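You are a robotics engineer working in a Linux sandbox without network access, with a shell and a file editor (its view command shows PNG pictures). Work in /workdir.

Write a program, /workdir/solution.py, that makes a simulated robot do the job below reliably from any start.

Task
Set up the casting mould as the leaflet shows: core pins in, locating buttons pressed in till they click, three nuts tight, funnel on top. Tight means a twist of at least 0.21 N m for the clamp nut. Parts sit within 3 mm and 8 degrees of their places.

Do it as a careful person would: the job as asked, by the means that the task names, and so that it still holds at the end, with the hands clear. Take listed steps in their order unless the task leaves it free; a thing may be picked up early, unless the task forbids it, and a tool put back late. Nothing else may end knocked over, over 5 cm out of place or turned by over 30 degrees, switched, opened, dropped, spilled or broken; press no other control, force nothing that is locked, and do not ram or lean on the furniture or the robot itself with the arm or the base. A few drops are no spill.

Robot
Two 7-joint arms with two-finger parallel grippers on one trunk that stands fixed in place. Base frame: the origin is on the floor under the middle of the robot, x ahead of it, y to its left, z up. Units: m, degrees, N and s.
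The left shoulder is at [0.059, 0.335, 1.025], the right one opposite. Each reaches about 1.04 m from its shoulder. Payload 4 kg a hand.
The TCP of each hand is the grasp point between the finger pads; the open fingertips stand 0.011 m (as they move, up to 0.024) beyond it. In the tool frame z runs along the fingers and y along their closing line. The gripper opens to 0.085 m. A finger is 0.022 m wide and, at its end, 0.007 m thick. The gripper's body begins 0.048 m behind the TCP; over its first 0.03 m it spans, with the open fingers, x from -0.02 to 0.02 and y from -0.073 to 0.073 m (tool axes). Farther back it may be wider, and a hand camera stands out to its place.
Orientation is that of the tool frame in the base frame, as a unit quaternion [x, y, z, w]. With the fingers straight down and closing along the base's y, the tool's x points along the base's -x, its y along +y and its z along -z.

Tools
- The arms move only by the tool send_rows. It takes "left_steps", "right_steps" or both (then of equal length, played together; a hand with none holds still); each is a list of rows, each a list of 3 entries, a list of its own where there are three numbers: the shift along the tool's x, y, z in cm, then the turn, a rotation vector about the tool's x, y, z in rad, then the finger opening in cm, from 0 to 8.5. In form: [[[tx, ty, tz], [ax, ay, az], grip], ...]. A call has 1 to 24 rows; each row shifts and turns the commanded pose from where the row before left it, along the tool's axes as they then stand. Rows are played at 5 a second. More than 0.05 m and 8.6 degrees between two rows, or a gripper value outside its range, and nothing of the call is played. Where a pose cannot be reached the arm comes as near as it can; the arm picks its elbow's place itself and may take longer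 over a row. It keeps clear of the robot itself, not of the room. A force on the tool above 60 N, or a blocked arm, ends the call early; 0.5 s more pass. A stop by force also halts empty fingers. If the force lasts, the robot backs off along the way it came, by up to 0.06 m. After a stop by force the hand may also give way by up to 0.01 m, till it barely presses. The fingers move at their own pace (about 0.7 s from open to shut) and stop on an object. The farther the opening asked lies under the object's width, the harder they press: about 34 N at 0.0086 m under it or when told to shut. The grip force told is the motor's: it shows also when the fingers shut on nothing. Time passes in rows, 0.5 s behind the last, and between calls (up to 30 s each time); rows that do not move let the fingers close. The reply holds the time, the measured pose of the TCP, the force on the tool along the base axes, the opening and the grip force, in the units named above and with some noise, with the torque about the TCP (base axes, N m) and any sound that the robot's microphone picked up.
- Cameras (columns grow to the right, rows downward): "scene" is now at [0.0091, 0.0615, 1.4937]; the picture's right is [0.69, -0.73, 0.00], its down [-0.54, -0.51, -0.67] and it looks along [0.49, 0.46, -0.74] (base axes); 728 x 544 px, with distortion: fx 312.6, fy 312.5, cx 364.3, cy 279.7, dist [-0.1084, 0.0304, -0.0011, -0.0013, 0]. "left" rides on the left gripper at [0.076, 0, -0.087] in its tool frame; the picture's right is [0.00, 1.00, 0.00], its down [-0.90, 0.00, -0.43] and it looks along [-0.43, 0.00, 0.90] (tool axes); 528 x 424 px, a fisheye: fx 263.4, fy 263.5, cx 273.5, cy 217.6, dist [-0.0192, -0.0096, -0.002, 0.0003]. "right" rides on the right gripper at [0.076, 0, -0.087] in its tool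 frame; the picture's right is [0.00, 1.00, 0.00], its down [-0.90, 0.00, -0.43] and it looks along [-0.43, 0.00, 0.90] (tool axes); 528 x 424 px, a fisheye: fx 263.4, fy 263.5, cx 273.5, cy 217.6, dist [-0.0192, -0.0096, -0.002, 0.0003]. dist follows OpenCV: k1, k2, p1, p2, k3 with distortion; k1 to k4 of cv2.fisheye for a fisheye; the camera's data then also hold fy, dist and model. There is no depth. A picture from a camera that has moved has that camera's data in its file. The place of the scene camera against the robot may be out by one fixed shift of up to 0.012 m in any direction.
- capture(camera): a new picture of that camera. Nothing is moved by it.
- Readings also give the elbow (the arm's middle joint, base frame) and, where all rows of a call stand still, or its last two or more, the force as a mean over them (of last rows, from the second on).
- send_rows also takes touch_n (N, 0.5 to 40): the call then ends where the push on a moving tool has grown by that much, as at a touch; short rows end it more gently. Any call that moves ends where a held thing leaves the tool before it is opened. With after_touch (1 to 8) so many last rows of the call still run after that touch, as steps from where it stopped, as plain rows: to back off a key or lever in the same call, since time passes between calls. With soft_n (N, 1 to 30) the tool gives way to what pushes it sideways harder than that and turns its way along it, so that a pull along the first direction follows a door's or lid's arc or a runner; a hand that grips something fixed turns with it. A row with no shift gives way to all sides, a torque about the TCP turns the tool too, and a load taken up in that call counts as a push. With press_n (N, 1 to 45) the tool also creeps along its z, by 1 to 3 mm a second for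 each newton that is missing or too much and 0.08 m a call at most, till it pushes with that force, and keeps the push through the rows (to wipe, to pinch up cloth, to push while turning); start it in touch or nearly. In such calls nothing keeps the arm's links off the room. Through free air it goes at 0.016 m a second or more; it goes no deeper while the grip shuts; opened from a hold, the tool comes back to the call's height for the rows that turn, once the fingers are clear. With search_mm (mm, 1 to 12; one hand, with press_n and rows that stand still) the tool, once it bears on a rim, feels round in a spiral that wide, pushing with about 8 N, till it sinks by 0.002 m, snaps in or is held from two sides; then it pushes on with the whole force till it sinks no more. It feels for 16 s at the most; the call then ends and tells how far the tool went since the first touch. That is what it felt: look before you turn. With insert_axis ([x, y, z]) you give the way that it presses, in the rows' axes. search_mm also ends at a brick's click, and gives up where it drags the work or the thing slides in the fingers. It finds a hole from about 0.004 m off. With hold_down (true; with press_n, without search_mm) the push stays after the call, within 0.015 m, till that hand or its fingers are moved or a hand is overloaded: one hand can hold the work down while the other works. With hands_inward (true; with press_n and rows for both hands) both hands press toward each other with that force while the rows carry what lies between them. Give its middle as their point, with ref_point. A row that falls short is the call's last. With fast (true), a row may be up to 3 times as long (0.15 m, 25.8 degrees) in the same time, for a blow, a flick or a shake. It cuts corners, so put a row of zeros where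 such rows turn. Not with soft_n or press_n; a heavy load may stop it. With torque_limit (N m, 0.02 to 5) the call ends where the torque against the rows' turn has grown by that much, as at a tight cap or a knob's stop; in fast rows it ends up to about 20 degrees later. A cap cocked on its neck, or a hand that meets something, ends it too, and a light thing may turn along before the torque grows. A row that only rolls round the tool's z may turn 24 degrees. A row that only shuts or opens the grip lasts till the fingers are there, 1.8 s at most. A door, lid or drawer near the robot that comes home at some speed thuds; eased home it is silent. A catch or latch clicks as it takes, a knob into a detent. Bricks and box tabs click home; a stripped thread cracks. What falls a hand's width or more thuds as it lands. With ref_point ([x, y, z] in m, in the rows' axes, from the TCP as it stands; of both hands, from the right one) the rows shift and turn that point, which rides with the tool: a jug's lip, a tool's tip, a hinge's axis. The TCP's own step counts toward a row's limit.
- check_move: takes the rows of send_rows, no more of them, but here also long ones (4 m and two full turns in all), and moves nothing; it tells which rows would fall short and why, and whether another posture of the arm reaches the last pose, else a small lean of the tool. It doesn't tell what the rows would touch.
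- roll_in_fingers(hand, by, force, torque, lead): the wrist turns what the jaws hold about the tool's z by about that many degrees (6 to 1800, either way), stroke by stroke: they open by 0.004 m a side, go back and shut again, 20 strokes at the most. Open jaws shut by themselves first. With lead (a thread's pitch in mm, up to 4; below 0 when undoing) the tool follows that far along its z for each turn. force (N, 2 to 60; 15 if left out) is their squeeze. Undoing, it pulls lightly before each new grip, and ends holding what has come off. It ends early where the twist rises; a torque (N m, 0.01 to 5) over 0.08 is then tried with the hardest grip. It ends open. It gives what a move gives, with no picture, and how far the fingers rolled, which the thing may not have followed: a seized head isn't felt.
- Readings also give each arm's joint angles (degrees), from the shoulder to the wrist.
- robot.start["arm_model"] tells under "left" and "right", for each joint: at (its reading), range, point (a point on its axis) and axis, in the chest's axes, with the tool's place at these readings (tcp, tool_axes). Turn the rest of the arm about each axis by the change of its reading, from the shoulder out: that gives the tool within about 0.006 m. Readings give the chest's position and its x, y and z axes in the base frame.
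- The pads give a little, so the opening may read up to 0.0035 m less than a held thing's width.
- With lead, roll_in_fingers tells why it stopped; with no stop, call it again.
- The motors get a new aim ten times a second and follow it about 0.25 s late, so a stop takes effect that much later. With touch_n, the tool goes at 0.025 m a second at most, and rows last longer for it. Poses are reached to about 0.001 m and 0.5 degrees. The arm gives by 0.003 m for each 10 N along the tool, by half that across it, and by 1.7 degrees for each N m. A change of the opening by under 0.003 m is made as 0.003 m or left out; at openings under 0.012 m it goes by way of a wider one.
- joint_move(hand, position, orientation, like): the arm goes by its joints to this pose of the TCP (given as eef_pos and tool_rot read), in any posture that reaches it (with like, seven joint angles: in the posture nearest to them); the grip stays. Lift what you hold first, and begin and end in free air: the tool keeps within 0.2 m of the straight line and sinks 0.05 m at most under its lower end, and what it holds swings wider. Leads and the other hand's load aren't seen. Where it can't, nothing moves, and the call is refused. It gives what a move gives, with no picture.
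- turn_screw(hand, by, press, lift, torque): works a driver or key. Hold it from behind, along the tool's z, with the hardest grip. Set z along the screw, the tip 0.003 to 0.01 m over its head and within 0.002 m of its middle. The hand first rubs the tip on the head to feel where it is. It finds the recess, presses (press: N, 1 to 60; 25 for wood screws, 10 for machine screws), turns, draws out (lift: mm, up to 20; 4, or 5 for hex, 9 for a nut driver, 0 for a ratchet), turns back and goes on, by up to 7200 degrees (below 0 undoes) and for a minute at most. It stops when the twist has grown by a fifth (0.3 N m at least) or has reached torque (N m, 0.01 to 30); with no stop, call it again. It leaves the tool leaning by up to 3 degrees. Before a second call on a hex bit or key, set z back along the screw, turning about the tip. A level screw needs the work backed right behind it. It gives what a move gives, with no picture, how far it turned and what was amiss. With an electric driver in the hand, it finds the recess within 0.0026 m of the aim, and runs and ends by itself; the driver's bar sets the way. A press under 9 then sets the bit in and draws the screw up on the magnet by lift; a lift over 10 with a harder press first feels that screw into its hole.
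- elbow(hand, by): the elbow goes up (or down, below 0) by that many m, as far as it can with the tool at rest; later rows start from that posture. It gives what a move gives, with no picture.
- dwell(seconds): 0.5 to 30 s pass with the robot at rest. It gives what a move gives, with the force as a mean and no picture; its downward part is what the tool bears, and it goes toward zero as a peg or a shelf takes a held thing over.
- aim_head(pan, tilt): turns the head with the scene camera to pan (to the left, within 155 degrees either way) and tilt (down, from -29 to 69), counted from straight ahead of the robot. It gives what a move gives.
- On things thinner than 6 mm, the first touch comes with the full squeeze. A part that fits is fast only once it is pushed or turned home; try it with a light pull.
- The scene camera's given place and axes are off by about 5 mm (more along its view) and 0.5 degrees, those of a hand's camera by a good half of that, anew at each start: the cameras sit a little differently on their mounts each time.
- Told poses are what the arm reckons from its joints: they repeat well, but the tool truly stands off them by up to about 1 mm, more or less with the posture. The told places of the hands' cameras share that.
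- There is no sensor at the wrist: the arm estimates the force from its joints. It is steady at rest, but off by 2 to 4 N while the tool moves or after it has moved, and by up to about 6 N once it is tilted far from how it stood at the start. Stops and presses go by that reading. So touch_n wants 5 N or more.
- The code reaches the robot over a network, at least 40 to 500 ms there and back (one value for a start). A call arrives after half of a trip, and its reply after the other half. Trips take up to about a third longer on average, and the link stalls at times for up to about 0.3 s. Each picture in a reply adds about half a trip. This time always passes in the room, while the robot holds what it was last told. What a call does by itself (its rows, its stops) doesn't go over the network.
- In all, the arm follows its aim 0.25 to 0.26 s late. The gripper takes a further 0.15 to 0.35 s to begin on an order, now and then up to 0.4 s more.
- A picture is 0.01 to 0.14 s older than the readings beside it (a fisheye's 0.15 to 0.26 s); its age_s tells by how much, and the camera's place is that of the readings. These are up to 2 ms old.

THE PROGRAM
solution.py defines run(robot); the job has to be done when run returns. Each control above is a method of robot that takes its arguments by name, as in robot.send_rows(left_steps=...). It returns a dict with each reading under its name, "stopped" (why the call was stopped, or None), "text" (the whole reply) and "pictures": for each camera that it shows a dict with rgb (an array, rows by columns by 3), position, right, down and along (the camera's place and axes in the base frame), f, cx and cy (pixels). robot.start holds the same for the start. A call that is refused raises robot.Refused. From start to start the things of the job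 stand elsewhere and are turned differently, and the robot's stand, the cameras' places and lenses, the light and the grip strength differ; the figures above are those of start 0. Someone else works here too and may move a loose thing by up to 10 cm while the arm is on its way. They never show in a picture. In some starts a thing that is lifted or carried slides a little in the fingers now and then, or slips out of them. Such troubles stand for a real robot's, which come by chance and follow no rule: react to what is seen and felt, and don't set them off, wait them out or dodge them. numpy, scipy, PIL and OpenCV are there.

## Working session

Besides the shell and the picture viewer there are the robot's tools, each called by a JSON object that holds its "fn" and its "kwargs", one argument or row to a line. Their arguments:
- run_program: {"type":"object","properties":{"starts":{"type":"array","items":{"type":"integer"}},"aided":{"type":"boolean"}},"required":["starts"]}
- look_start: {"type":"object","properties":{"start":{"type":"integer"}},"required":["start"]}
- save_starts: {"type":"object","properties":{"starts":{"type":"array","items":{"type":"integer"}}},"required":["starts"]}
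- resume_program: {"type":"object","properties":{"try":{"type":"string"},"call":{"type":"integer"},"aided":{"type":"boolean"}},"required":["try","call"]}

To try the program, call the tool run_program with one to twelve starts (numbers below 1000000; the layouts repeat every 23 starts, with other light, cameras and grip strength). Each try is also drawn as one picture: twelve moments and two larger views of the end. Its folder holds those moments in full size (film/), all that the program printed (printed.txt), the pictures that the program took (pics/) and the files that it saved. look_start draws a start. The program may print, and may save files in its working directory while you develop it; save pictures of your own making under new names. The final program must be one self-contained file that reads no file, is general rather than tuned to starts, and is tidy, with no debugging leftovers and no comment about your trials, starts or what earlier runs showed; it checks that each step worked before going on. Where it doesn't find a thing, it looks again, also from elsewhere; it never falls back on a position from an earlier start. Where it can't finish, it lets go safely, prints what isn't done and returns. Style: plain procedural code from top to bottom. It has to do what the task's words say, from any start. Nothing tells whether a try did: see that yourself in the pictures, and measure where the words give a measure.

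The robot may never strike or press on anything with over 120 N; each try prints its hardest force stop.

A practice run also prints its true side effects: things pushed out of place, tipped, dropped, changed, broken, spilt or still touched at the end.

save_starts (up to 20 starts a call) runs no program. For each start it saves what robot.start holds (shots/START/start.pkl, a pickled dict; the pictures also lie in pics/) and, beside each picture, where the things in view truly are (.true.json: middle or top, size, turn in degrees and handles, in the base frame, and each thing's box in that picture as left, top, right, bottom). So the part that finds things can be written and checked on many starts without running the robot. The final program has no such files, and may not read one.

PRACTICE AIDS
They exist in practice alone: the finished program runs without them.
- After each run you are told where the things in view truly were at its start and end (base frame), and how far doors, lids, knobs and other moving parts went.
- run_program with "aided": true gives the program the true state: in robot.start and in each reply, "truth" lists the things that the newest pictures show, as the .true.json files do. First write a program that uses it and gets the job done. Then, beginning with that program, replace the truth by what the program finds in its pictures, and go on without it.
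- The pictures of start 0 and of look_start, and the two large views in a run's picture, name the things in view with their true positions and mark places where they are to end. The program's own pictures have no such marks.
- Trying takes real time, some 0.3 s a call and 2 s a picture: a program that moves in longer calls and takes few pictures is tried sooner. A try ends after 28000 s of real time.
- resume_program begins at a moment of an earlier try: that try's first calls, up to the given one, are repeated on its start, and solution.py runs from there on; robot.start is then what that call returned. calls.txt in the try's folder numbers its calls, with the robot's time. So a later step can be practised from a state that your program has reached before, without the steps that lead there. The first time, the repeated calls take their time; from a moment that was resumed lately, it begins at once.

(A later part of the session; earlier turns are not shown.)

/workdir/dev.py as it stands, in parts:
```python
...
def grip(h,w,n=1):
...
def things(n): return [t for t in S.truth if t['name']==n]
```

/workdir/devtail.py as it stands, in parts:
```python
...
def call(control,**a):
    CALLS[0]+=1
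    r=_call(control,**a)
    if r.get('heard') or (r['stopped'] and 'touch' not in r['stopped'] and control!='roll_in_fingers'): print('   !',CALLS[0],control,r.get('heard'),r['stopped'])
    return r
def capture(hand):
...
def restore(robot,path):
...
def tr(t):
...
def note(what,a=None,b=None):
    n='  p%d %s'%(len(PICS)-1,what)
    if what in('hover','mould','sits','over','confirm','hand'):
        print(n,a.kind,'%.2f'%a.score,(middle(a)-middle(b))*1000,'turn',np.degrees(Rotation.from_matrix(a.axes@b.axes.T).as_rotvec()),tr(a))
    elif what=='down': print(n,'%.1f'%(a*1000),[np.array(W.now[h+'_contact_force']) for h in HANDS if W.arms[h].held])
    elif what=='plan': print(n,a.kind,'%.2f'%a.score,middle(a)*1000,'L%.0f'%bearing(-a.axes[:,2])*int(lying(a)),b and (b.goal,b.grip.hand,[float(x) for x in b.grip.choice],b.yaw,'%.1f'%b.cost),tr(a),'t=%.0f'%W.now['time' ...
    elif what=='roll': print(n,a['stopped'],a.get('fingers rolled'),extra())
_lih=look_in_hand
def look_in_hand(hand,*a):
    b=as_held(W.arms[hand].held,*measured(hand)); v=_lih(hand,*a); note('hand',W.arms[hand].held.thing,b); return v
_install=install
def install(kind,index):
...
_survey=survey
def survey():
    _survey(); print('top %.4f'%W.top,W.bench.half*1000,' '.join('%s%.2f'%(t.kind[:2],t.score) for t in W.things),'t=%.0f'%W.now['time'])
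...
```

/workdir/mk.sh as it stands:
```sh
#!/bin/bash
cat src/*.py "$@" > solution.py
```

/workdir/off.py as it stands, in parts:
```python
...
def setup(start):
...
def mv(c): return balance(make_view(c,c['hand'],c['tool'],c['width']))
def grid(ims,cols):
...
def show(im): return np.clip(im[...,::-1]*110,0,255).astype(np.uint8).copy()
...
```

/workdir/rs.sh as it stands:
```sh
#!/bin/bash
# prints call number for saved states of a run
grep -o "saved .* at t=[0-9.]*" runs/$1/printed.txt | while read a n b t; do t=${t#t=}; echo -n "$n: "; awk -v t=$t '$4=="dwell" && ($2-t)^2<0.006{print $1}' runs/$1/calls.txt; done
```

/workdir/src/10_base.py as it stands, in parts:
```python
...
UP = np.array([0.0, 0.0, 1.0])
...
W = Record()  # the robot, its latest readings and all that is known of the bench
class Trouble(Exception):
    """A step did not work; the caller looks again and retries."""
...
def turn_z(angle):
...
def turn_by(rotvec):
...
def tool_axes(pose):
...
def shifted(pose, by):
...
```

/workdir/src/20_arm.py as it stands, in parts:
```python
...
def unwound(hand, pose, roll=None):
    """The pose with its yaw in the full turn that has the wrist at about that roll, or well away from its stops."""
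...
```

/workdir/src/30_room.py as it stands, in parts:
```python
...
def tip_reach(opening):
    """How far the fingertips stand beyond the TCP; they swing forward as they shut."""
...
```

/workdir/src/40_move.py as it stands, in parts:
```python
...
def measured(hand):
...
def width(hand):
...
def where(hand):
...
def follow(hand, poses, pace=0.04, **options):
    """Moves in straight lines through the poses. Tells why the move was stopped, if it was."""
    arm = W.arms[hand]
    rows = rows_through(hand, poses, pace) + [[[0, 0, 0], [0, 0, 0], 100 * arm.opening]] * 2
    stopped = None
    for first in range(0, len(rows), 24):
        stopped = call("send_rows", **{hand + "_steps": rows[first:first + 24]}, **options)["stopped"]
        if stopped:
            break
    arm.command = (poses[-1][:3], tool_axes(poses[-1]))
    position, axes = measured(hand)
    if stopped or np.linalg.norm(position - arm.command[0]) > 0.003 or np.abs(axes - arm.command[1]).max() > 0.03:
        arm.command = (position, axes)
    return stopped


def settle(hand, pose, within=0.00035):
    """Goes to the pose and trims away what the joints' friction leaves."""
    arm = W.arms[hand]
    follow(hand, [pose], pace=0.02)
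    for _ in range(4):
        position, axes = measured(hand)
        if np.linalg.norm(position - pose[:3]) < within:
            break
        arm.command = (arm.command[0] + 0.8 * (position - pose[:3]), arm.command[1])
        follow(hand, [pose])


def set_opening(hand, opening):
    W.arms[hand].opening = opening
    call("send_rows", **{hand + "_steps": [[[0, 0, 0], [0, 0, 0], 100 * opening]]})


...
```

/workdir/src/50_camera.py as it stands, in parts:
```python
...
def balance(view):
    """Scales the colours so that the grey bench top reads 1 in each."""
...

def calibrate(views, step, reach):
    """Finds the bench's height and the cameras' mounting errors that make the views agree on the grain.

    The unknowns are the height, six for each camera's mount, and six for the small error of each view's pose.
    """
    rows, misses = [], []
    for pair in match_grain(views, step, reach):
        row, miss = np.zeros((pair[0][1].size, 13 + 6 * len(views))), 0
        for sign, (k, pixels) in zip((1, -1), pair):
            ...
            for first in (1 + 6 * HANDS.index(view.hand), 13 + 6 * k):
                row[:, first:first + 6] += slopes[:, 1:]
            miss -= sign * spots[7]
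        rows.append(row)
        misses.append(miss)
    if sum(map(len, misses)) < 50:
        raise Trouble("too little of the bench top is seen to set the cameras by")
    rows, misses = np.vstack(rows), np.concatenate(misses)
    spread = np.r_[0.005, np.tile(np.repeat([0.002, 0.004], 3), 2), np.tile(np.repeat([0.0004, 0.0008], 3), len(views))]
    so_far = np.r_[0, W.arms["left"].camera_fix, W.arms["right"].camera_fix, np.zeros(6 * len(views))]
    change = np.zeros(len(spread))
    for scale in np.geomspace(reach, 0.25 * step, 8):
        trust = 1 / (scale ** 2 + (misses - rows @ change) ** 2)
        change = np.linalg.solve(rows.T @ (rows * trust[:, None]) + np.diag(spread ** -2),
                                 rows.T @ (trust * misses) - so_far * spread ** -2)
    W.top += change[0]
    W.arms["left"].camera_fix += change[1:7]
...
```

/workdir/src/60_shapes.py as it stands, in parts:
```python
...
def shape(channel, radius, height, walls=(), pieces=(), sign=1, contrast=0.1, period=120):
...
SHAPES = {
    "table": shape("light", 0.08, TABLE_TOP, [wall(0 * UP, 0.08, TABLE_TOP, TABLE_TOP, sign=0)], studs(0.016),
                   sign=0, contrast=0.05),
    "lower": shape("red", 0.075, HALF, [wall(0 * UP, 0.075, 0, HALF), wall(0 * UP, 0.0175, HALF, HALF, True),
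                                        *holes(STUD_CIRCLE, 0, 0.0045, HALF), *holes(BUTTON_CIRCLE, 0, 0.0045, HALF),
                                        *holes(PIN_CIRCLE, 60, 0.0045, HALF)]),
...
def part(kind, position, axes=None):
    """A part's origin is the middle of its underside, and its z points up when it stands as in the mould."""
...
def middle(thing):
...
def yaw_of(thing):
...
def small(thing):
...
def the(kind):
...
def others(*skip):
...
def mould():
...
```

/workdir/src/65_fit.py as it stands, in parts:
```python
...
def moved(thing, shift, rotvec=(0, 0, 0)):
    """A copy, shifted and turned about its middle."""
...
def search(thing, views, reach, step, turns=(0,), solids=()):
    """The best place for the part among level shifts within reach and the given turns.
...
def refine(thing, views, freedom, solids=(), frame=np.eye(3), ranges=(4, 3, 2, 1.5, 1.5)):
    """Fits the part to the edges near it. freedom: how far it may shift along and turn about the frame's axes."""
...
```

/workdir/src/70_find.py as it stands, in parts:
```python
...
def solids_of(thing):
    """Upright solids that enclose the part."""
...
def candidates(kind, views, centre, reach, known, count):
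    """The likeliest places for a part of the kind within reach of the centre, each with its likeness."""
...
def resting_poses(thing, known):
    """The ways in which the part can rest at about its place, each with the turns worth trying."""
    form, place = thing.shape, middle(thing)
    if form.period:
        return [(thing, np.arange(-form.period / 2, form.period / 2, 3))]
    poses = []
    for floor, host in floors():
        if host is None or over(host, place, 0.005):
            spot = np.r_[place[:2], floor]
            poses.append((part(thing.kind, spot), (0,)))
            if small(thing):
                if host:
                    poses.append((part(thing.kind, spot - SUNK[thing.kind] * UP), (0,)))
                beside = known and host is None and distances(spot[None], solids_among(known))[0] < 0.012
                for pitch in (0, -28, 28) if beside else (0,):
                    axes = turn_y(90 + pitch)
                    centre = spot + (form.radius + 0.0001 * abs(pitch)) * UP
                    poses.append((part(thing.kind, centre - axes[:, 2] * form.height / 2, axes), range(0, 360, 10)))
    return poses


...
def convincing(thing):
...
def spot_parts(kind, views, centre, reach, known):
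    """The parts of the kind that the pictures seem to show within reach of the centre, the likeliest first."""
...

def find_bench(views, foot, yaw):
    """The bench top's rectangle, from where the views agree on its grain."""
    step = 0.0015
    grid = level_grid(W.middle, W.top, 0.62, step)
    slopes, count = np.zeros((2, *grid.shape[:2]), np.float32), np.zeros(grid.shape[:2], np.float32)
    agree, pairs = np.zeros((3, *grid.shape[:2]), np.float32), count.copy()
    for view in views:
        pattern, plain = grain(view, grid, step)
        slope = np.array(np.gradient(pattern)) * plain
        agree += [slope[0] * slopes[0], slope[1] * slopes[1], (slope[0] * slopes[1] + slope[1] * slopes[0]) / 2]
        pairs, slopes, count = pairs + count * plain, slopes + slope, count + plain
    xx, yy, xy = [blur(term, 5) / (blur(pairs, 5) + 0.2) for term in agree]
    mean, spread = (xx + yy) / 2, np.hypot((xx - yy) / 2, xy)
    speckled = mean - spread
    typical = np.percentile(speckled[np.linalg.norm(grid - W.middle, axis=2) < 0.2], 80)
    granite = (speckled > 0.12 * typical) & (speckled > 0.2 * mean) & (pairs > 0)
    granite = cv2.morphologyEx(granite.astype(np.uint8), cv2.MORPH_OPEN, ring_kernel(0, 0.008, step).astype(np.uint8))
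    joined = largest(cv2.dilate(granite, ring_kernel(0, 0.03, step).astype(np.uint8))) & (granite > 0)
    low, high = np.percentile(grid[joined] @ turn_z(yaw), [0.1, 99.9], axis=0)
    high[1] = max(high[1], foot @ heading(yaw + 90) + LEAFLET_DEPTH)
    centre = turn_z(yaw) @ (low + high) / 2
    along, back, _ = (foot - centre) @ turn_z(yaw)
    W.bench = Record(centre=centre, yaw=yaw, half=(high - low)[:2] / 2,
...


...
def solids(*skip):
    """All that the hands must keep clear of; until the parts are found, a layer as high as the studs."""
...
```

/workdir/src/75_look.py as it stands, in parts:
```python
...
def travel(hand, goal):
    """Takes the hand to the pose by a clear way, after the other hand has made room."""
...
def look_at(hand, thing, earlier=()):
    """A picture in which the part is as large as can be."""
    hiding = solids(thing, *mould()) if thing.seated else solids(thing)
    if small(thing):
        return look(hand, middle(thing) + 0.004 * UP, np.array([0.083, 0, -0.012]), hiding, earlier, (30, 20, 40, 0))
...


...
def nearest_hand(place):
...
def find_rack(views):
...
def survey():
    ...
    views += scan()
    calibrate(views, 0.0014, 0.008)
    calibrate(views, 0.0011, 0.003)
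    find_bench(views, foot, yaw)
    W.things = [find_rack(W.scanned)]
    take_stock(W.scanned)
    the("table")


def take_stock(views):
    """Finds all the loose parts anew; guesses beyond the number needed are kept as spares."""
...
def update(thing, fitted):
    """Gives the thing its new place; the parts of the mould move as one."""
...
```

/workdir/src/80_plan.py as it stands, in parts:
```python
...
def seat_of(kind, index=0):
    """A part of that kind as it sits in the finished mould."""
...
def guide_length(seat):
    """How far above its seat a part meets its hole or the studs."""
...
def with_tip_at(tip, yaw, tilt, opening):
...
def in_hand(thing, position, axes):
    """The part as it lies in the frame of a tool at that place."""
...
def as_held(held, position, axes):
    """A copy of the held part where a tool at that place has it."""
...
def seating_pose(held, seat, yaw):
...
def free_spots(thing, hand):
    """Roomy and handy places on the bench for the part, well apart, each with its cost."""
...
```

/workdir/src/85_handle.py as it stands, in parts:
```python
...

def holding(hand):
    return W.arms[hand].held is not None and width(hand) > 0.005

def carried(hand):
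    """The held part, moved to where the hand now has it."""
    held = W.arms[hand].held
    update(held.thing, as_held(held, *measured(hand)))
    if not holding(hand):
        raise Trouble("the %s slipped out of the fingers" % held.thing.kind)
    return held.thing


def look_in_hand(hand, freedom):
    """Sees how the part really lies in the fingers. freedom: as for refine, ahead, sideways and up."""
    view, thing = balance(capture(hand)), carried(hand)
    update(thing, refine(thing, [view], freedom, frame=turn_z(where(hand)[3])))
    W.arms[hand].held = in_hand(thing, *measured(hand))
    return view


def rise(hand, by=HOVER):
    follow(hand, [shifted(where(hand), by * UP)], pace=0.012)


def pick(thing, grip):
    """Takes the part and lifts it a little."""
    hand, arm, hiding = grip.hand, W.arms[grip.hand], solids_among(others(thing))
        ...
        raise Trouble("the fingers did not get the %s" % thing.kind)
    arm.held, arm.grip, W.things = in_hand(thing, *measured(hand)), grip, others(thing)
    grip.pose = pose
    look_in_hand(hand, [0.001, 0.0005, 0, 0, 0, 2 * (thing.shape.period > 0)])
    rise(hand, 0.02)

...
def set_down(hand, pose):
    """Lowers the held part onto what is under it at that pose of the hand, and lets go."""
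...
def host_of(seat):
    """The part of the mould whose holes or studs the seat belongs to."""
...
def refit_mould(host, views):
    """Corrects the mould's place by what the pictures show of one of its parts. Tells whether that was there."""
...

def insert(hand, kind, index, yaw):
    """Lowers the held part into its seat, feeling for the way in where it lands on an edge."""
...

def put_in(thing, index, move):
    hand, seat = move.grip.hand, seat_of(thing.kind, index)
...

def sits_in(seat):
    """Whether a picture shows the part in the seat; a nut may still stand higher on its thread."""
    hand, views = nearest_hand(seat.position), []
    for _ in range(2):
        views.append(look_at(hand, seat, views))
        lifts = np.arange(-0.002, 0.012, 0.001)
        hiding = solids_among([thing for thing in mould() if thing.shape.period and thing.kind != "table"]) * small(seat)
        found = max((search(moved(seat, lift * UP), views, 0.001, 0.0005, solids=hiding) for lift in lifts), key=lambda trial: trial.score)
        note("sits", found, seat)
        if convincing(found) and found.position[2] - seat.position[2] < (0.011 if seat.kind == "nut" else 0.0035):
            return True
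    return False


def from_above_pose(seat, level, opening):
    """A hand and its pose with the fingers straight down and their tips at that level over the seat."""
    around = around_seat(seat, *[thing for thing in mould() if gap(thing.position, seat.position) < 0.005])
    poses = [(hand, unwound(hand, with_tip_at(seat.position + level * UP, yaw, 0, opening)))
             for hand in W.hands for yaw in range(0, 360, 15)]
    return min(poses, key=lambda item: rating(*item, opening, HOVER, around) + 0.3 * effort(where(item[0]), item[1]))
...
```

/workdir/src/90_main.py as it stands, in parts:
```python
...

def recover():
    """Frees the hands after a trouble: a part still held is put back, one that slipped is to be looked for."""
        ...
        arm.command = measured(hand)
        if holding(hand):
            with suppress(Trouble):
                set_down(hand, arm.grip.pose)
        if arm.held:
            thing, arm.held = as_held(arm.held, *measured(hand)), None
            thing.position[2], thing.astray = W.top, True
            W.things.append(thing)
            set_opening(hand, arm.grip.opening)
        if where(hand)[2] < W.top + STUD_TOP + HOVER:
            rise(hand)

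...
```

```bash
cd /workdir; cut -c1-190 runs/027_start22/printed.txt | head -120
```

```text
top 0.8714 [304.6 297.3] ra0.82 lo0.85 up0.91 pl0.91 ta0.68 fu0.89 nu0.79 nu0.75 nu0.74 pi0.88 pi0.87 pi0.83 bu0.57 bu0.40 bu0.40 t=65
  p12 mould table 0.69 [-0.  -0.3 -0. ] turn [-0.   0.  -0.2] true-m [ 0.7 -0.2 -1.4] yaw -90.0 tilt 0
[saved lower0 at t=103.70]
  p13 plan lower 0.85 [434.5 560.7 879.4]  ('seat', 'left', [150.0, 0.0, -1.0, 0.0], 120, '0.0') true-m [ 0.5 -0.7 -1.4] yaw -70.0 tilt 0 t=107
  p14 mould table 0.76 [-0.1 -0.1 -0. ] turn [-0.  -0.   0.4] true-m [ 0.8 -0.1 -1.4] yaw -90.0 tilt 0
  p15 hover lower 0.83 [-0.6 -1.   0. ] turn [-0.  0. -0.] true-m [ 1.   0.3 -1.4] yaw -70.0 tilt 0
  p16 hand lower 0.69 [-0.6  0.  -0. ] turn [-0.   0.  -0.7] true-m [ 0.7  0.2 -1.4] yaw -71.0 tilt 0
   ! 60 send_rows None stopped in row 4 (left hand): the held thing left the tool; the commanded pose is now the measured one
lower 1: the lower slipped out of the fingers
  p18 sits lower 0.00 [ 1. -1.  8.] turn [0. 0. 0.] true-m [-100.2  171.9  -23.4] yaw -70.0 tilt 0
  p19 sits lower -0.01 [ 1. -1.  6.] turn [0. 0. 0.] true-m [-100.2  171.9  -21.4] yaw -70.0 tilt 0
lower 1: no loose lower was where it had been seen
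  p29 plan lower 0.86 [434.7 560.4 879.4]  ('seat', 'left', [150.0, 0.0, -1.0, 0.0], 120, '0.0') true-m [ 0.3  0.6 -1.4] yaw -70.0 tilt 0 t=216
  p30 mould table 0.79 [-0.1 -0.4 -0. ] turn [-0. -0. -0.] true-m [ 0.9  0.3 -1.4] yaw -90.0 tilt 0
  p31 hover lower 0.84 [-0.7  0.1  0. ] turn [ 0.   0.  -0.2] true-m [ 1.   0.5 -1.4] yaw -70.0 tilt 0
  p32 hand lower 0.68 [-0.8 -0.  -0. ] turn [ 0.   0.  -0.6] true-m [ 0.8 -0.5 -1.4] yaw -71.0 tilt 0
  p33 hand lower 0.75 [-0.3  0.2 -0.8] turn [ 1.1 -0.1 -0. ] true-m [ 1.3 -0.7 -0.3] yaw -90.0 tilt 0
  p33 over lower 0.75 [-0.3 -0.9 63.5] turn [ 1.2 -0.5 -0. ] true-m [2.1 0.2 8.1] yaw -90.0 tilt 0
   ! 125 send_rows None stopped in row 14 (left hand): the force on the tool changed by as much as was asked; the commanded pose now lies on the row's line, as far along as the tool got
  p33 down 34.7 [array([-0.7,  1.9, -2.6])]
  p34 hand lower 0.81 [ 0.2 -0.6  1.6] turn [0.  3.6 0.1] true-m [ 0.6  0.1 -1.3] yaw -89.0 tilt 3
  p34 over lower 0.81 [-0.3 -0.1 64.2] turn [-0.6  0.3  0.3] true-m [ 1.8 -2.7  8.4] yaw -89.0 tilt 3
   ! 134 send_rows None stopped in row 12 (left hand): the force on the tool changed by as much as was asked; the commanded pose now lies on the row's line, as far along as the tool got
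  p34 down 40.2 [array([-0.4,  0.6, -1.2])]
  p35 hand lower 0.82 [-0.3 -0.2  0. ] turn [ 0.1 -0.   0.1] true-m [ 0.7 -0.  -1.2] yaw -90.0 tilt 0
  p35 over lower 0.82 [ 0.5 -0.2 64.1] turn [-0.1 -0.1  0.3] true-m [-1.3  2.6  6.5] yaw -90.0 tilt 0
   ! 143 send_rows None stopped in row 5 (left hand): the force on the tool changed by as much as was asked; the commanded pose now lies on the row's line, as far along as the tool got
  p35 down 58.9 [array([-2.9,  0.8, -2.9])]
  p36 hand lower 0.82 [ 0.2  0.3 -0.3] turn [0.1 0.2 0.1] true-m [ 1.1 -0.2 -1.7] yaw -90.0 tilt 1
  p36 over lower 0.82 [ 0.5 -0.  64. ] turn [-0.5  0.3  0.3] true-m [ 3.5 -1.   6.6] yaw -90.0 tilt 1
   ! 148 send_rows None stopped in row 6 (left hand): the force on the tool changed by as much as was asked; the commanded pose now lies on the row's line, as far along as the tool got
  p36 down 58.1 [array([-0.6,  0.3, -1.9])]
  p37 hand lower 0.83 [-0.5 -0.1 -0.1] turn [ 1.3  2.3 -0.1] true-m [ 1.4  0.5 -1.2] yaw -90.0 tilt 2
  p37 over lower 0.83 [ 0.1 -0.1 63.6] turn [ 0.1 -0.2 -0.2] true-m [-2.3 -1.3  7. ] yaw -90.0 tilt 2
   ! 156 send_rows None stopped in row 5 (left hand): the force on the tool changed by as much as was asked; the commanded pose now lies on the row's line, as far along as the tool got
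  p37 down 59.2 [array([-0.3,  1.1, -3.2])]
  p38 hand lower 0.85 [ 0.2  0.1 -0.2] turn [ 0.1 -0.   0. ] true-m [ 1.6  0.3 -1.1] yaw -90.0 tilt 0
  p38 over lower 0.85 [ 0.1  0.1 63.8] turn [-0.3 -0.  -0.1] true-m [2.8 1.1 6.9] yaw -90.0 tilt 0
   ! 164 send_rows None stopped in row 12 (left hand): the force on the tool changed by as much as was asked; the commanded pose now lies on the row's line, as far along as the tool got
  p38 down 37.8 [array([-3. ,  0.9, -4.7])]
  p39 hand lower 0.84 [-0.5  0.3 -0.8] turn [ 2.3  3.3 -0.3] true-m [ 0.8  0.4 -2.1] yaw -89.0 tilt 4
  p39 over lower 0.84 [ 1.  -0.4 64.3] turn [ 0.4 -0.3  0.3] true-m [-1.1  0.7  5.3] yaw -89.0 tilt 4
   ! 173 send_rows None stopped in row 5 (left hand): the force on the tool changed by as much as was asked; the commanded pose now lies on the row's line, as far along as the tool got
  p39 down 59.5 [array([-2.2,  1. , -4.3])]
lower 1: the lower does not go in
  p41 mould table 0.71 [ 0.6 -0.1 -0. ] turn [-0. -0.  0.] true-m [ 0.2  0.4 -1.4] yaw -90.0 tilt 0
  p42 sits lower 0.01 [ 0.5 -0.5  9. ] turn [0. 0. 0.] true-m [-101.3  171.9  -24.4] yaw -71.0 tilt 0
  p43 sits lower 0.00 [ 0.  -0.5  8. ] turn [0. 0. 0.] true-m [-100.8  171.9  -23.4] yaw -71.0 tilt 0
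  p44 plan lower 0.57 [434.6 560.3 879.8]  ('seat', 'left', [90.0, 0.0, 1.0, 0.0], 0, '0.0') true-m [-0.6  0.7 -1.8] yaw -71.0 tilt 0 t=339
  p45 mould table 0.65 [ 1.   0.1 -0. ] turn [ 0.  -0.  -0.2] true-m [-0.8  0.3 -1.4] yaw -90.0 tilt 0
  p46 hover lower 0.29 [-2.3 -0.2  0. ] turn [-0.  -0.  -0.5] true-m [ 1.7  0.9 -1.8] yaw -71.0 tilt 0
lower 1: the lower is no longer where it was
  p47 plan lower 0.57 [432.7 560.6 879.8]  ('seat', 'left', [100.0, 0.0, 1.0, 0.0], 240, '0.1') true-m [ 1.3  0.4 -1.8] yaw -71.0 tilt 0 t=362
  p48 mould table 0.68 [-1.4  0.1 -0. ] turn [ 0. -0.  0.] true-m [ 0.7  0.2 -1.4] yaw -90.0 tilt 0
  p49 hover lower 0.35 [-2.  -2.3 -0. ] turn [-0.  -0.   1.7] true-m [ 3.3  2.7 -1.8] yaw -71.0 tilt 0
lower 1: the lower is no longer where it was
  p50 plan lower 0.41 [429.  560.7 879.6]  ('seat', 'left', [90.0, 0.0, 1.0, 0.0], 0, '0.0') true-m [ 5.   0.3 -1.6] yaw -71.0 tilt 0 t=378
  p51 mould table 0.62 [ 1.5  0.1 -0. ] turn [ 0.   0.  -0.3] true-m [-0.8  0.  -1.4] yaw -90.0 tilt 0
  p52 hover lower 0.03 [-0.9 -1.2  0. ] turn [ 0.  -0.  -0.1] true-m [ 5.8  1.5 -1.6] yaw -71.0 tilt 0
lower 1: the lower is no longer where it was
  p57 plan lower 0.85 [432.9 561.1 879.4]  ('seat', 'left', [150.0, 0.0, -1.0, 0.0], 120, '0.0') true-m [ 1.1 -0.1 -1.4] yaw -71.0 tilt 0 t=418
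  p58 mould table 0.81 [-1.8 -0.1 -0. ] turn [-0.  -0.   0.4] true-m [ 1.   0.2 -1.4] yaw -90.0 tilt 0
  p59 hover lower 0.84 [-0.1 -0.6  0. ] turn [-0.  -0.   0.1] true-m [ 1.3  0.6 -1.4] yaw -71.0 tilt 0
  p60 hand lower 0.67 [-1.4 -0.2 -0. ] turn [-0.  -0.  -0.6] true-m [ 0.6 -0.3 -1.4] yaw -72.0 tilt 0
  p61 hand lower 0.43 [ 0.3 -0.1 -1.7] turn [-1.6 -0.   0.2] true-m [ 0.4  0.  -4.2] yaw -89.0 tilt 1
  p61 over lower 0.43 [ 0.8 -0.2 63.9] turn [-1.   0.5  0.4] true-m [0.2 0.4 2.7] yaw -89.0 tilt 1
   ! 265 send_rows None stopped in row 8 (left hand): the force on the tool changed by as much as was asked; the commanded pose now lies on the row's line, as far along as the tool got
  p61 down 51.5 [array([ 2.5,  3.1, -0.5])]
  p62 hand lower 0.67 [-0.6  0.2  1.2] turn [ 0.4  2.4 -0.2] true-m [ 1.3 -0.5  0.7] yaw -89.0 tilt 4
  p62 over lower 0.67 [ 0.1  1.  63.6] turn [-0.9  1.   0.1] true-m [ 0.5 -2.9  9. ] yaw -89.0 tilt 4
   ! 274 send_rows None stopped in row 6 (left hand): the force on the tool changed by as much as was asked; the commanded pose now lies on the row's line, as far along as the tool got
  p62 down 59.4 [array([ 0. ,  1.4, -2.5])]
  p63 hand lower 0.77 [-0.1 -0.   0.5] turn [ 0.2 -0.4 -0.1] true-m [ 0.6 -0.8 -0.6] yaw -89.0 tilt 2
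  p63 over lower 0.77 [ 0.   0.1 63.7] turn [-1.1  0.8  0.1] true-m [-0.6  1.1  7.9] yaw -89.0 tilt 2
   ! 282 send_rows None stopped in row 7 (left hand): the force on the tool changed by as much as was asked; the commanded pose now lies on the row's line, as far along as the tool got
  p63 down 55.3 [array([-0.7,  0.9, -1.3])]
  p64 hand lower 0.77 [-0.4  0.4 -0.3] turn [ 1.7  3.6 -0.1] true-m [ 1.3 -1.4 -0.7] yaw -89.0 tilt 5
  p64 over lower 0.77 [ 0.3  0.2 63.3] turn [-1.2  0.7  0.3] true-m [ 1.8 -2.4  7.3] yaw -89.0 tilt 5
   ! 290 send_rows None stopped in row 6 (left hand): the force on the tool changed by as much as was asked; the commanded pose now lies on the row's line, as far along as the tool got
  p64 down 56.1 [array([ 3.1, -1.4, -0.7])]
  p65 hand lower 0.82 [ 0.2 -1.   0.9] turn [1.9 4.  0.5] true-m [ 0.8 -0.4 -1.6] yaw -89.0 tilt 5
  p65 over lower 0.82 [ 0.2  0.2 63.1] turn [-1.1  0.4  0. ] true-m [-2.3 -1.7  7.5] yaw -89.0 tilt 5
   ! 297 send_rows None stopped in row 13 (left hand): the force on the tool changed by as much as was asked; the commanded pose now lies on the row's line, as far along as the tool got
  p65 down 37.5 [array([-2.3, -0.3, -1.5])]
  p66 hand lower 0.85 [-0.1  0.   0.2] turn [-1.4 -2.3  0.3] true-m [ 1.1  0.1 -0.9] yaw -89.0 tilt 3
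  p66 over lower 0.85 [ 0.1  0.3 63.5] turn [-1.5  1.   0.1] true-m [2.9 0.9 7.1] yaw -89.0 tilt 3
   ! 303 send_rows None stopped in row 6 (left hand): the force on the tool changed by as much as was asked; the commanded pose now lies on the row's line, as far along as the tool got
  p66 down 57.6 [array([-0.9,  1.5, -2.2])]
  p67 hand lower 0.83 [ 0.1 -0.1  0.5] turn [-1.2 -2.6  0. ] true-m [ 1.2 -0.3 -2. ] yaw -89.0 tilt 3
  p67 over lower 0.83 [ 0.7  0.9 63.6] turn [-1.   1.   0.1] true-m [ 0.3 -1.7  6. ] yaw -89.0 tilt 3
   ! 312 send_rows None stopped in row 24 (left hand): the force on the tool changed by as much as was asked; the commanded pose now lies on the row's line, as far along as the tool got
  p67 down 1.8 [array([-1.1,  0.5, -2.7])]
  p68 sits lower 0.76 [ 0.5  1.  -1. ] turn [0. 0. 0.] true-m [ 0.5  0.2 -0.4] yaw -90.0 tilt 0
[saved pin0 at t=519.90]
  p70 plan pin 0.69 [386.9 250.  883.4]  ('seat', 'left', [30.0, 0.0, 0.0, 0.0], 120, '0.0') true-m [ 1.1  0.  -1.4] yaw 68.0 tilt 0 t=530
  p71 hover pin 0.70 [ 1.2  0.3 -0. ] turn [ 0. -0.  0.] true-m [-0.2 -0.2 -1.4] yaw 68.0 tilt 0
  p72 hand pin 0.53 [-0.1  0.   0. ] turn [-0. -0.  0.] true-m [-0.1 -0.3 -1.4] yaw 68.0 tilt 0
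  p73 hand pin 0.49 [-0.1 -0.1  0.1] turn [0. 0. 0.] true-m [ 0.6 -0.4 -1.6] yaw 158.0 tilt 1
  p73 mould lower 0.78 [0.3 1.5 0. ] turn [-0.   0.  -0.4] true-m [ 0.8 -0.3 -1.4] yaw -90.0 tilt 0
  p73 over pin 0.49 [ 0.7 -0.2 12.8] turn [-0.2  0.1 90.2] true-m [-2.  -1.1  6.8] yaw 158.0 tilt 1
   ! 346 send_rows None stopped in row 11 (left hand): the force on the tool changed by as much as was asked; the commanded pose now lies on the row's line, as far along as the tool got
  p73 down -0.4 [array([-0.8,  1.1,  1.3])]
pin 1: the left hand cannot get a look
pin 1: the left hand cannot get a look
pin 1: the left hand cannot get a look
pin 1: the left hand cannot get a look
pin 1: the left hand cannot get a look
pin 1: the left hand cannot get a look
pin 1: the left hand cannot get a look
pin 1: the left hand cannot get a look
pin 1: the left hand cannot get a look
pin 1: the left hand cannot get a look
pin 1: the left hand cannot get a look
pin 1: the left hand cannot get a look
pin 1: the left hand cannot get a look
pin 1: the left hand cannot get a look
pin 1: the left hand cannot get a look
Not done: pin 1, pin 2, pin 3, button 1, button 2, button 3, upper 1, plate 1, nut 1, nut 2, nut 3, funnel 1 (the pin could not be put in)
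```

```bash
cd /workdir && ./rs.sh 027_start22; cat > e16.py <<'E'
def err(h,pose,m=''):
    p,a=measured(h); print(m,np.round((p-pose[:3])*1000,2).tolist(),np.round(np.degrees(Rotation.from_matrix(a@tool_axes(pose).T).as_rotvec()),2).tolist(),W.now[h+'_contact_force'])
def run(robot):
    restore(robot,'/workdir/runs/027_start22/state_lower0.pkl'); h='left'; a=W.arms[h]; a.command=measured(h)
    for yaw,tilt,dx in((120,0,0),(250,-20,0.1)):
        pose=unwound(h,np.r_[the('table').position+[dx,0,0.16],yaw,tilt])
        travel(h,pose); err(h,pose,'arrive')
        for k in range(1,4):
            p=shifted(pose,-0.004*k*UP); follow(h,[p],pace=0.003); err(h,p,'down')
        for k in range(3):
            q,ax=measured(h); a.command=(a.command[0]+0.8*(q-p[:3]),turn_by(0.8*Rotation.from_matrix(ax@tool_axes(p).T).as_rotvec())@a.command[1]); follow(h,[p]); err(h,p,'trim')
        for k in range(4,9):
            p=shifted(pose,-0.004*k*UP); follow(h,[p],pace=0.003); err(h,p,'down')
        p=shifted(pose,-0.06*UP); follow(h,[p],pace=0.003); err(h,p,'far')
    spot=np.array(next(iter(free_spots(part('pin',the('table').position),h)))); print(spot); a.opening=0
    for yaw in (60,200):
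        pose=unwound(h,with_tip_at(spot,yaw,0,0)); travel(h,shifted(pose,0.015*UP))
        for f in (5,8):
            s=follow(h,[shifted(pose,-0.012*UP)],pace=0.002,touch_n=f); err(h,pose,'touch'); print(W.now['text'].split('\n')[0][:50],'top',measured(h)[0][2]-tip_reach(0),width(h))
            call('dwell',seconds=0.5); err(h,pose,'dwell')
            follow(h,[shifted(pose,0.008*UP)])
E
./mk.sh devtail.py e16.py
cat > off2.py <<'E'
from off import *
def load(path):
    s=int(path.rstrip('/').split('start')[-1]); setup(s)
    P=pickle.load(open(path+'/pics.pkl','rb')); f=sorted(glob.glob(path+'/state_*.pkl'),key=lambda f:'lower0' not in f)
    if f:
        d=pickle.load(open(f[0],'rb')); vars(W).update(d)
        for t in W.things+W.spares: t.shape=SHAPES[t.kind]
    return P
def V(P,k,state=True):
    c=dict(P[k]); c['rgb']=cv2.imdecode(c['rgb'],1)
    if state:
        W.top=c['top']; W.arms[c['hand']].camera_fix=c['fix']; W.things=[]
        for kind,p,a,s in c['things']:
            t=part(kind,p,a); t.seated=s; W.things.append(t)
    v=mv(c); v.c=c; return v
E
cat > t_t.py <<'E'
from off2 import *
P=load('runs/027_start22')
for k in range(16,24): print(k,P[k]['tag'],P[k]['pose'])
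vs=[V(P,20),V(P,21)]; L=the('lower'); print(L.position); W.things=others(L)
print(candidates('lower',vs,L.position,0.14,W.things,1))
for t in spot_parts('lower',vs,L.position,0.14,W.things): print(t.position,t.score)
cv2.imwrite('v/q.png',grid([show(v.rgb) for v in vs],2))
E
python3 t_t.py
```

```text
lower0: 45
pin0: 319
16 put_in/pick/look_in_hand/look_in_hand [  0.44   0.6    0.9  169.9   -0.34]
17 put_in/insert/look_in_hand/look_in_hand [  0.56   0.43   0.98 150.68  -0.03]
18 install/sits_in/look_at/look [  0.49   0.41   1.02 150.2    0.03]
19 install/sits_in/look_at/look [  0.54   0.37   1.03 105.02  29.74]
20 fetch/seek/look_around/look [  0.52   0.44   1.04 104.95   0.14]
21 fetch/seek/look_around/look [ 0.52  0.36  1.05 60.01 30.07]
22 install/fetch/scan/look [  0.39   0.75   1.06 329.98  15.07]
23 install/fetch/scan/look [  0.36   0.56   1.05 330.18  30.17]
[0.53 0.39 0.87]
[(array([0.46, 0.51, 0.87]), 0.37328773736953735)]
```

{"fn": "resume_program", "kwargs": {
  "try": "027_start22",
  "call": 45,
  "aided": true
}}

```text
start 22: the program ran to its end; ended at 179 s after 41 calls; force stops 0; side effects: none; picture: runs/028_start22/film.png
truly, at the start (base frame, m): mould table middle [0.535, 0.39, 0.907], turned -90.0 degrees; lower mould half middle [0.435, 0.56, 0.878], turned -70.0 degrees; core pin middle [0.343, 0.421, 0.882], turned -126.0 degrees; core pin middle [0.516, 0.279, 0.882], turned 46.0 degrees; core pin middle [0.388, 0.25, 0.882], turned 68.0 degrees; upper mould half middle [0.613, 0.57, 0.878], turned -105.0 degrees; clamp plate middle [0.433, 0.73, 0.874], turned -87.0 degrees; pouring funnel middle [0.653, 0.341, 0.893], turned -84.0 degrees; locating button middle [0.346, 0.723, 0.877], turned -92.0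 degrees; locating button middle [0.428, 0.288, 0.877], turned -37.0 degrees; locating button middle [0.619, 0.255, 0.877], turned 167.0 degrees; clamp nut middle [0.73, 0.304, 0.877], turned 48.0 degrees; clamp nut middle [0.818, 0.334, 0.877], turned -10.0 degrees; clamp nut middle [0.801, 0.248, 0.877], turned -68.0 degrees; fan setting middle [0.581, -0.1, 0.807], turned -90.0 degrees
truly, at the end (base frame, m): mould table middle [0.535, 0.39, 0.907], turned -90.0 degrees; lower mould half middle [0.435, 0.56, 0.878], turned -70.0 degrees; core pin middle [0.343, 0.421, 0.882], turned -126.0 degrees; core pin middle [0.516, 0.279, 0.882], turned 46.0 degrees; core pin middle [0.388, 0.25, 0.882], turned 68.0 degrees; upper mould half middle [0.613, 0.57, 0.878], turned -105.0 degrees; clamp plate middle [0.433, 0.73, 0.874], turned -87.0 degrees; pouring funnel middle [0.653, 0.341, 0.893], turned -84.0 degrees; locating button middle [0.346, 0.723, 0.877], turned -92.0 degrees; locating button middle [0.428, 0.288, 0.877], turned -37.0 degrees; locating button middle [0.619, 0.255, 0.877], turned 167.0 degrees; clamp nut middle [0.73, 0.304, 0.877], turned 48.0 degrees; clamp nut middle [0.818, 0.334, 0.877], turned -10.0 degrees; clamp nut middle [0.801, 0.248, 0.877], turned -68.0 degrees; top drawer middle [0.543, 0.53, 0.738], slid to 0.0 (shut 0.0, open 0.445); leaflet middle [0.801, 0.6, 1.003], turned -90.0 degrees
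truly, parts that move: top drawer slides from 0 (shut) to 445 (open) mm: 0 at the start, 0 to 0 on the way, 0 at the end
.06, 0.1] [0.2, 0.6, 0.3]
down [0.15, 0.13, 0.11] [-0.1, 0.06, 0.1] [-1.1, 0.5, 0.7]
down [0.55, 0.13, 0.51] [-0.1, 0.06, 0.1] [-1.0, 0.9, 0.4]
down [0.65, 0.13, -0.19] [-0.1, 0.06, 0.1] [-0.4, 0.5, 1.6]
far [0.05, -0.17, -0.49] [-0.1, 0.06, 0.1] [-2.3, 2.4, 0.4]
arrive [0.05, 0.43, 0.01] [-0.15, 0.05, 0.16] [-0.2, 1.8, -1.1]
down [0.15, 0.13, -0.49] [-0.05, 0.14, 0.01] [-1.4, 2.4, 0.7]
down [0.05, 0.03, -0.19] [-0.14, 0.08, -0.0] [-0.4, 0.2, 0.7]
down [0.25, 0.33, -0.29] [-0.14, 0.08, -0.0] [-0.5, 0.3, 0.2]
trim [0.25, 0.33, -0.19] [-0.14, 0.08, -0.0] [-0.6, 0.2, 0.2]
trim [-0.65, -0.67, -0.39] [0.22, -0.24, 0.03] [-0.1, 0.6, -0.2]
trim [0.25, 0.13, 0.61] [-0.08, -0.01, -0.01] [-0.7, 0.4, -1.0]
down [0.15, 0.23, 0.31] [-0.08, -0.01, -0.01] [-1.1, -0.1, -0.6]
down [0.35, 0.33, 0.01] [-0.08, -0.01, -0.01] [-2.0, 2.0, 0.8]
down [0.35, 0.23, 0.31] [-0.08, -0.01, -0.01] [-1.7, 0.2, 2.7]
down [-0.35, 0.43, 0.21] [-0.08, -0.01, -0.01] [-0.4, 1.5, 0.1]
down [-0.05, 0.23, 0.11] [-0.08, -0.01, -0.01] [-0.7, 0.5, 1.5]
far [-0.35, -0.17, 0.31] [-0.08, -0.01, -0.01] [0.0, -0.4, 1.1]
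[0.5 0.7 0.9]
   ! 29 send_rows None stopped in row 12 (left hand): the force on the tool changed by as much as was asked; the commanded pose now lies on the row's line, as far along as the tool got
touch [-0.43, -0.14, -1.51] [0.1, 0.06, 0.0] [-1.7, 0.9, 0.9]
time: 156.3 top 0.8698832192447006 0.0
dwell [-0.23, -0.24, -1.51] [0.1, 0.06, 0.0] [-1.5, 0.9, 0.2]
   ! 32 send_rows None stopped in row 10 (left hand): the force on the tool changed by as much as was asked; the commanded pose now lies on the row's line, as far along as the tool got
touch [-0.53, -0.84, -1.51] [0.04, 0.16, 0.0] [1.1, 1.4, -0.7]
time: 161.2 top 0.8698832192447006 0.0
dwell [-0.23, -0.84, -1.51] [0.1, 0.06, 0.0] [1.6, 1.5, -1.3]
   ! 36 send_rows None stopped in row 12 (left hand): the force on the tool changed by as much as was asked; the commanded pose now lies on the row's line, as far along as the tool got
touch [0.37, 0.36, -1.31] [0.13, -0.09, 0.04] [-0.9, 1.3, -0.6]
time: 171.4 top 0.8700832192447006 0.0
dwell [0.67, 0.36, -1.31] [0.13, -0.09, 0.04] [-0.4, 1.5, -1.4]
   ! 39 send_rows None stopped in row 9 (left hand): the force on the tool changed by as much as was asked; the commanded pose now lies on the row's line, as far along as the tool got
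touch [0.07, 0.46, -1.41] [0.13, -0.09, 0.04] [-1.1, 0.7, 1.6]
time: 176.2 top 0.8699832192447006 0.0
dwell [0.27, 0.46, -1.41] [0.13, -0.09, 0.04] [-0.6, 0.9, 0.9]
```

```bash
cd /workdir && grep -v '^   !' runs/028_start22/printed.txt | cut -c1-120 | head -30
```

```text
arrive [-0.05, -0.27, 0.01] [0.13, 0.45, -0.26] [0.7, 1.2, 0.6]
down [0.05, -0.27, -0.09] [0.13, 0.45, -0.26] [1.0, 2.1, -0.9]
down [0.25, -0.47, -0.29] [0.13, 0.45, -0.26] [-1.2, 1.7, 0.8]
down [-0.25, -0.37, -0.99] [0.13, 0.45, -0.26] [0.6, 1.9, 0.3]
trim [-0.45, -0.37, 0.21] [0.08, -0.31, -0.26] [-0.2, 1.1, 0.2]
trim [0.15, 0.43, 0.21] [-0.1, 0.06, 0.1] [-0.2, 0.1, -0.6]
trim [0.15, 0.43, 0.31] [-0.1, 0.06, 0.1] [-0.1, 0.1, -0.6]
down [0.25, 0.43, -0.09] [-0.1, 0.06, 0.1] [1.4, -0.6, -0.2]
down [0.55, 0.43, -0.09] [-0.1, 0.06, 0.1] [0.2, 0.6, 0.3]
down [0.15, 0.13, 0.11] [-0.1, 0.06, 0.1] [-1.1, 0.5, 0.7]
down [0.55, 0.13, 0.51] [-0.1, 0.06, 0.1] [-1.0, 0.9, 0.4]
down [0.65, 0.13, -0.19] [-0.1, 0.06, 0.1] [-0.4, 0.5, 1.6]
far [0.05, -0.17, -0.49] [-0.1, 0.06, 0.1] [-2.3, 2.4, 0.4]
arrive [0.05, 0.43, 0.01] [-0.15, 0.05, 0.16] [-0.2, 1.8, -1.1]
down [0.15, 0.13, -0.49] [-0.05, 0.14, 0.01] [-1.4, 2.4, 0.7]
down [0.05, 0.03, -0.19] [-0.14, 0.08, -0.0] [-0.4, 0.2, 0.7]
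down [0.25, 0.33, -0.29] [-0.14, 0.08, -0.0] [-0.5, 0.3, 0.2]
trim [0.25, 0.33, -0.19] [-0.14, 0.08, -0.0] [-0.6, 0.2, 0.2]
trim [-0.65, -0.67, -0.39] [0.22, -0.24, 0.03] [-0.1, 0.6, -0.2]
trim [0.25, 0.13, 0.61] [-0.08, -0.01, -0.01] [-0.7, 0.4, -1.0]
down [0.15, 0.23, 0.31] [-0.08, -0.01, -0.01] [-1.1, -0.1, -0.6]
down [0.35, 0.33, 0.01] [-0.08, -0.01, -0.01] [-2.0, 2.0, 0.8]
down [0.35, 0.23, 0.31] [-0.08, -0.01, -0.01] [-1.7, 0.2, 2.7]
down [-0.35, 0.43, 0.21] [-0.08, -0.01, -0.01] [-0.4, 1.5, 0.1]
down [-0.05, 0.23, 0.11] [-0.08, -0.01, -0.01] [-0.7, 0.5, 1.5]
far [-0.35, -0.17, 0.31] [-0.08, -0.01, -0.01] [0.0, -0.4, 1.1]
[0.5 0.7 0.9]
touch [-0.43, -0.14, -1.51] [0.1, 0.06, 0.0] [-1.7, 0.9, 0.9]
time: 156.3 top 0.8698832192447006 0.0
dwell [-0.23, -0.24, -1.51] [0.1, 0.06, 0.0] [-1.5, 0.9, 0.2]
```

```bash
cd /workdir && python3 - <<'E'
def sub(f,a,b,n=1):
    s=open(f).read(); assert a in s,(f,a); open(f,'w').write(s.replace(a,b))
def between(f,a,b,new):
    s=open(f).read(); i=s.index(a); j=s.index(b,i) if b else len(s); old=s[i:j]; open(f,'w').write(s[:i]+new+s[j:]); return old
import pickle
open('ed.py','w').write('''def sub(f,a,b):
    f='/workdir/src/'+f+'.py'; s=open(f).read(); assert a in s,(f,a); open(f,'w').write(s.replace(a,b))
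def between(f,a,b,new):
    f='/workdir/src/'+f+'.py'; s=open(f).read(); i=s.index(a); j=s.index(b,i) if b else len(s); old=s[i:j]; open(f,'w').write(s[:i]+new+s[j:]); return old
''')
E
python3 - <<'E'
import sys; sys.path.insert(0,'/workdir')
from ed import *
between('40_move','def settle(','def set_opening','''def settle(hand, pose):
    """Goes to the pose and trims away what the joints' friction leaves."""
    arm = W.arms[hand]
    follow(hand, [pose], pace=0.02)
    for _ in range(4):
        position, axes = measured(hand)
        off, askew = position - pose[:3], Rotation.from_matrix(axes @ tool_axes(pose).T).as_rotvec()
        if np.linalg.norm(off) < 0.0006 and np.linalg.norm(askew) < 0.004:
            break
        arm.command = (arm.command[0] + 0.6 * off, turn_by(0.6 * askew) @ arm.command[1])
        follow(hand, [pose])


''')
sub('40_move','''        arm.command = (position, axes)
    return stopped
''','''        arm.command = (position, axes)
    if arm.held and (width(hand) < 0.005 or "left the tool" in str(stopped)):
        raise Trouble("the %s slipped out of the fingers" % drop(hand).kind)
    return stopped


def drop(hand):
    """Lists the part that has left the fingers as lying somewhere under them."""
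    arm = W.arms[hand]
    position, axes = measured(hand)
    thing = part(arm.held.thing.kind, np.r_[(position + axes @ arm.held.position)[:2], W.top])
    arm.held, thing.astray = None, True
    W.things.append(thing)
    return thing
''')
sub('50_camera','def calibrate(views, step, reach):','def calibrate(views, step, reach, height_doubt=0.005):')
sub('50_camera','spread = np.r_[0.005, np.tile','spread = np.r_[height_doubt, np.tile')
sub('70_find','''        return [(thing, np.arange(-form.period / 2, form.period / 2, 3))]''','''        level = part(thing.kind, np.r_[place[:2], thing.position[2] if thing.seated else W.top], turn_z(yaw_of(thing)))
        return [(level, np.arange(-form.period / 2, form.period / 2, 3))]''')
sub('75_look','''    hiding = solids(thing, *mould()) if thing.seated else solids(thing)
''','''    hiding = solids(thing, *[other for other in W.things if other.astray or (other.seated and thing.seated)])
''')
survey=between('75_look','def survey():','def take_stock','')
between('85_handle','def holding(','def rise(','''def carried(hand):
    """The held part, moved to where the hand now has it."""
    held = W.arms[hand].held
    update(held.thing, as_held(held, *measured(hand)))
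    return held.thing


def look_in_hand(hand):
    """Sees whether the part has slid or turned in the fingers, and how it lies there now."""
    view, thing, frame = balance(capture(hand)), carried(hand), turn_z(where(hand)[3])
    trials = {(sag, pitch): search(moved(thing, -0.001 * sag * UP, np.radians(pitch) * frame[:, 1]), [view], 0.0004, 0.0004)
              for sag in range(-4, 9) for pitch in range(-12, 13, 3)}
    best = max(trials, key=lambda key: trials[key].score - 0.003 * abs(key[0]) - 0.003 * abs(key[1]))
    ring = thing.shape.period > 0
    found = refine(trials[best], [view], [0.0005, 0.0003, 0.001, 0.3 * ring, 2 if ring else 0.5, ring], frame=frame)
    note("slid", found, trials[0, 0])
    if convincing(found) and found.score > trials[0, 0].score + 0.06:
        update(thing, found)
        W.arms[hand].held = in_hand(thing, *measured(hand))
    return view


''')
sub('85_handle','''    arm.held, arm.grip, W.things = in_hand(thing, *measured(hand)), grip, others(thing)
    grip.pose = pose
    look_in_hand(hand, [0.001, 0.0005, 0, 0, 0, 2 * (thing.shape.period > 0)])
''','''    freedom = [0.001, 0.0005, 0, 0, 0, 2 * (thing.shape.period > 0)]
    found = refine(thing, [balance(capture(hand))], freedom, hiding, turn_z(pose[3]))
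    note("hand", found, thing)
    update(thing, found)
    arm.held, arm.grip, grip.pose, W.things = in_hand(thing, *measured(hand)), grip, pose, others(thing)
''')
between('85_handle','def insert(','def put_in','''def lower_onto(hand, seat, yaw, height):
    """Brings the held part down from that height over the seat till it bears. Tells how high it then stands."""
    ring = seat.shape.period > 0
    pose = unwound(hand, seating_pose(W.arms[hand].held, seat, yaw))
    settle(hand, shifted(pose, height * UP))
    note("over", carried(hand), seat)
    follow(hand, [shifted(pose, -0.008 * UP)], pace=0.003 if ring else 0.002, touch_n=15 if ring else 7)
    note("down", carried(hand).position[2] - seat.position[2])
    return carried(hand).position[2] - seat.position[2]


def insert(hand, kind, index, yaw):
    """Lowers the held part into its seat.

    Where it lands on an edge it is tried a little to one side; a ring that cocks on the studs is set level again.
    """
    seat = seat_of(kind, index)
    guide, ring = guide_length(seat), seat.shape.period > 0
    travel(hand, shifted(seating_pose(W.arms[hand].held, seat, yaw), (guide + 0.012) * UP))
    nudges = [(0, 0, 0), (0, 0, 0), (1, 0, 0), (-1, 0, 0), (0, 1, 0), (0, -1, 0)] + [(0, 0, 1), (0, 0, -1)] * ring
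    for ahead, aside, turn in nudges:
        view = look_in_hand(hand)
        if not ring and not refit_mould(host_of(seat), [view]):
            raise Trouble("the mould is not where it was")
        seat = moved(seat_of(kind, index), turn_z(yaw) @ [0.0012 * ahead, 0.0012 * aside, 0], 0.016 * turn * UP)
        height = lower_onto(hand, seat, yaw, guide + 0.004)
        for _ in range(6):
            if ring and 0.003 < height < guide - 0.006:
                look_in_hand(hand)
                thing = carried(hand)
                below = part(kind, np.r_[middle(thing)[:2], seat.position[2]], turn_z(yaw_of(thing)))
                height = lower_onto(hand, below, yaw, height + 0.002)
        if height < {"nut": 0.012}.get(kind, 0.004):
            return
        follow(hand, [shifted(where(hand), (guide + 0.012 - height) * UP)], pace=0.006)
    raise Trouble("the %s does not go in" % kind)


''')
sub('90_main','''        if holding(hand):
            with suppress(Trouble):
                set_down(hand, arm.grip.pose)
        if arm.held:
            thing, arm.held = as_held(arm.held, *measured(hand)), None
            thing.position[2], thing.astray = W.top, True
            W.things.append(thing)
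            set_opening(hand, arm.grip.opening)
''','''        if arm.held:
            with suppress(Trouble):
                set_down(hand, arm.grip.pose)
        if arm.held:
            drop(hand)
            set_opening(hand, arm.grip.opening)
''')
survey=survey.replace('''    calibrate(views, 0.0011, 0.003)
    find_bench(views, foot, yaw)
    W.things = [find_rack(W.scanned)]
    take_stock(W.scanned)
    the("table")
''','''    find_bench(views, foot, yaw)
    W.things = [find_rack(W.scanned)]
    take_stock(W.scanned)
    feel_bench()
    calibrate(views, 0.0011, 0.003, 0.00005)
''')
sub('90_main','def recover():','''def feel_bench():
    """Takes the bench's exact height from a light touch of the shut fingertips on a free spot."""
    table = the("table")
    for spot in list(free_spots(part("pin", table.position), nearest_hand(table.position)))[:3]:
        hand, pose = from_above_pose(part("pin", spot), 0, 0)
        W.arms[hand].opening = 0
        travel(hand, shifted(pose, 0.015 * UP))
        touched = follow(hand, [shifted(pose, -0.015 * UP)], pace=0.002, touch_n=6)
        error = where(hand)[2] - pose[2]
        rise(hand)
        note("felt", error)
        if touched and abs(error) < 0.005:
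            W.top += error
            for thing in W.things + W.spares:
                thing.position[2] += error
            return


'''+survey+'def recover():')
between('85_handle','def sits_in(','def from_above_pose','''def sits_in(seat):
    """Whether a picture shows the part in the seat; a nut may still stand higher on its thread."""
    hand, views = nearest_hand(seat.position), []
    hiding = solids_of(the("lower")) if small(seat) else ()
    W.things.append(seat)
    try:
        for _ in range(2):
            views.append(look_at(hand, seat, views))
            trials = [search(moved(seat, lift * UP), views, 0.001, 0.0005, solids=hiding) for lift in np.arange(-0.002, 0.012, 0.001)]
            found = max(trials, key=lambda trial: trial.score)
            note("sits", found, seat)
            if convincing(found) and found.position[2] - seat.position[2] < (0.011 if seat.kind == "nut" else 0.0035):
                return True
        return False
    finally:
        W.things = others(seat)


''')
s=open('/workdir/devtail.py').read()
i=s.index('_lih=look_in_hand'); j=s.index('_install=install')
s=s[:i]+s[j:]
s=s.replace("    elif what=='down':","    elif what=='felt': print(n,'%.1f'%(a*1000))\n    elif what=='slid': print(n,a.kind,'%.2f was %.2f'%(a.score,b.score),(middle(a)-middle(b))*1000,'turn',np.degrees(Rotation.from_matrix(a.axes@b.axes.T).as_rotvec()),tr(b))\n    elif what=='down':")
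s=s.replace("'touch' not in r['stopped']","'as much as was asked' not in r['stopped']")
s=s.replace("np.degrees(Rotation.from_matrix(a.axes@b.axes.T).as_rotvec()),tr(a))","np.degrees(Rotation.from_matrix(a.axes@b.axes.T).as_rotvec()),tr(a) if what!='over' else '')")
open('/workdir/devtail.py','w').write(s)
E
./mk.sh devtail.py; python3 -c "import solution"
```

```text
(no output)
```

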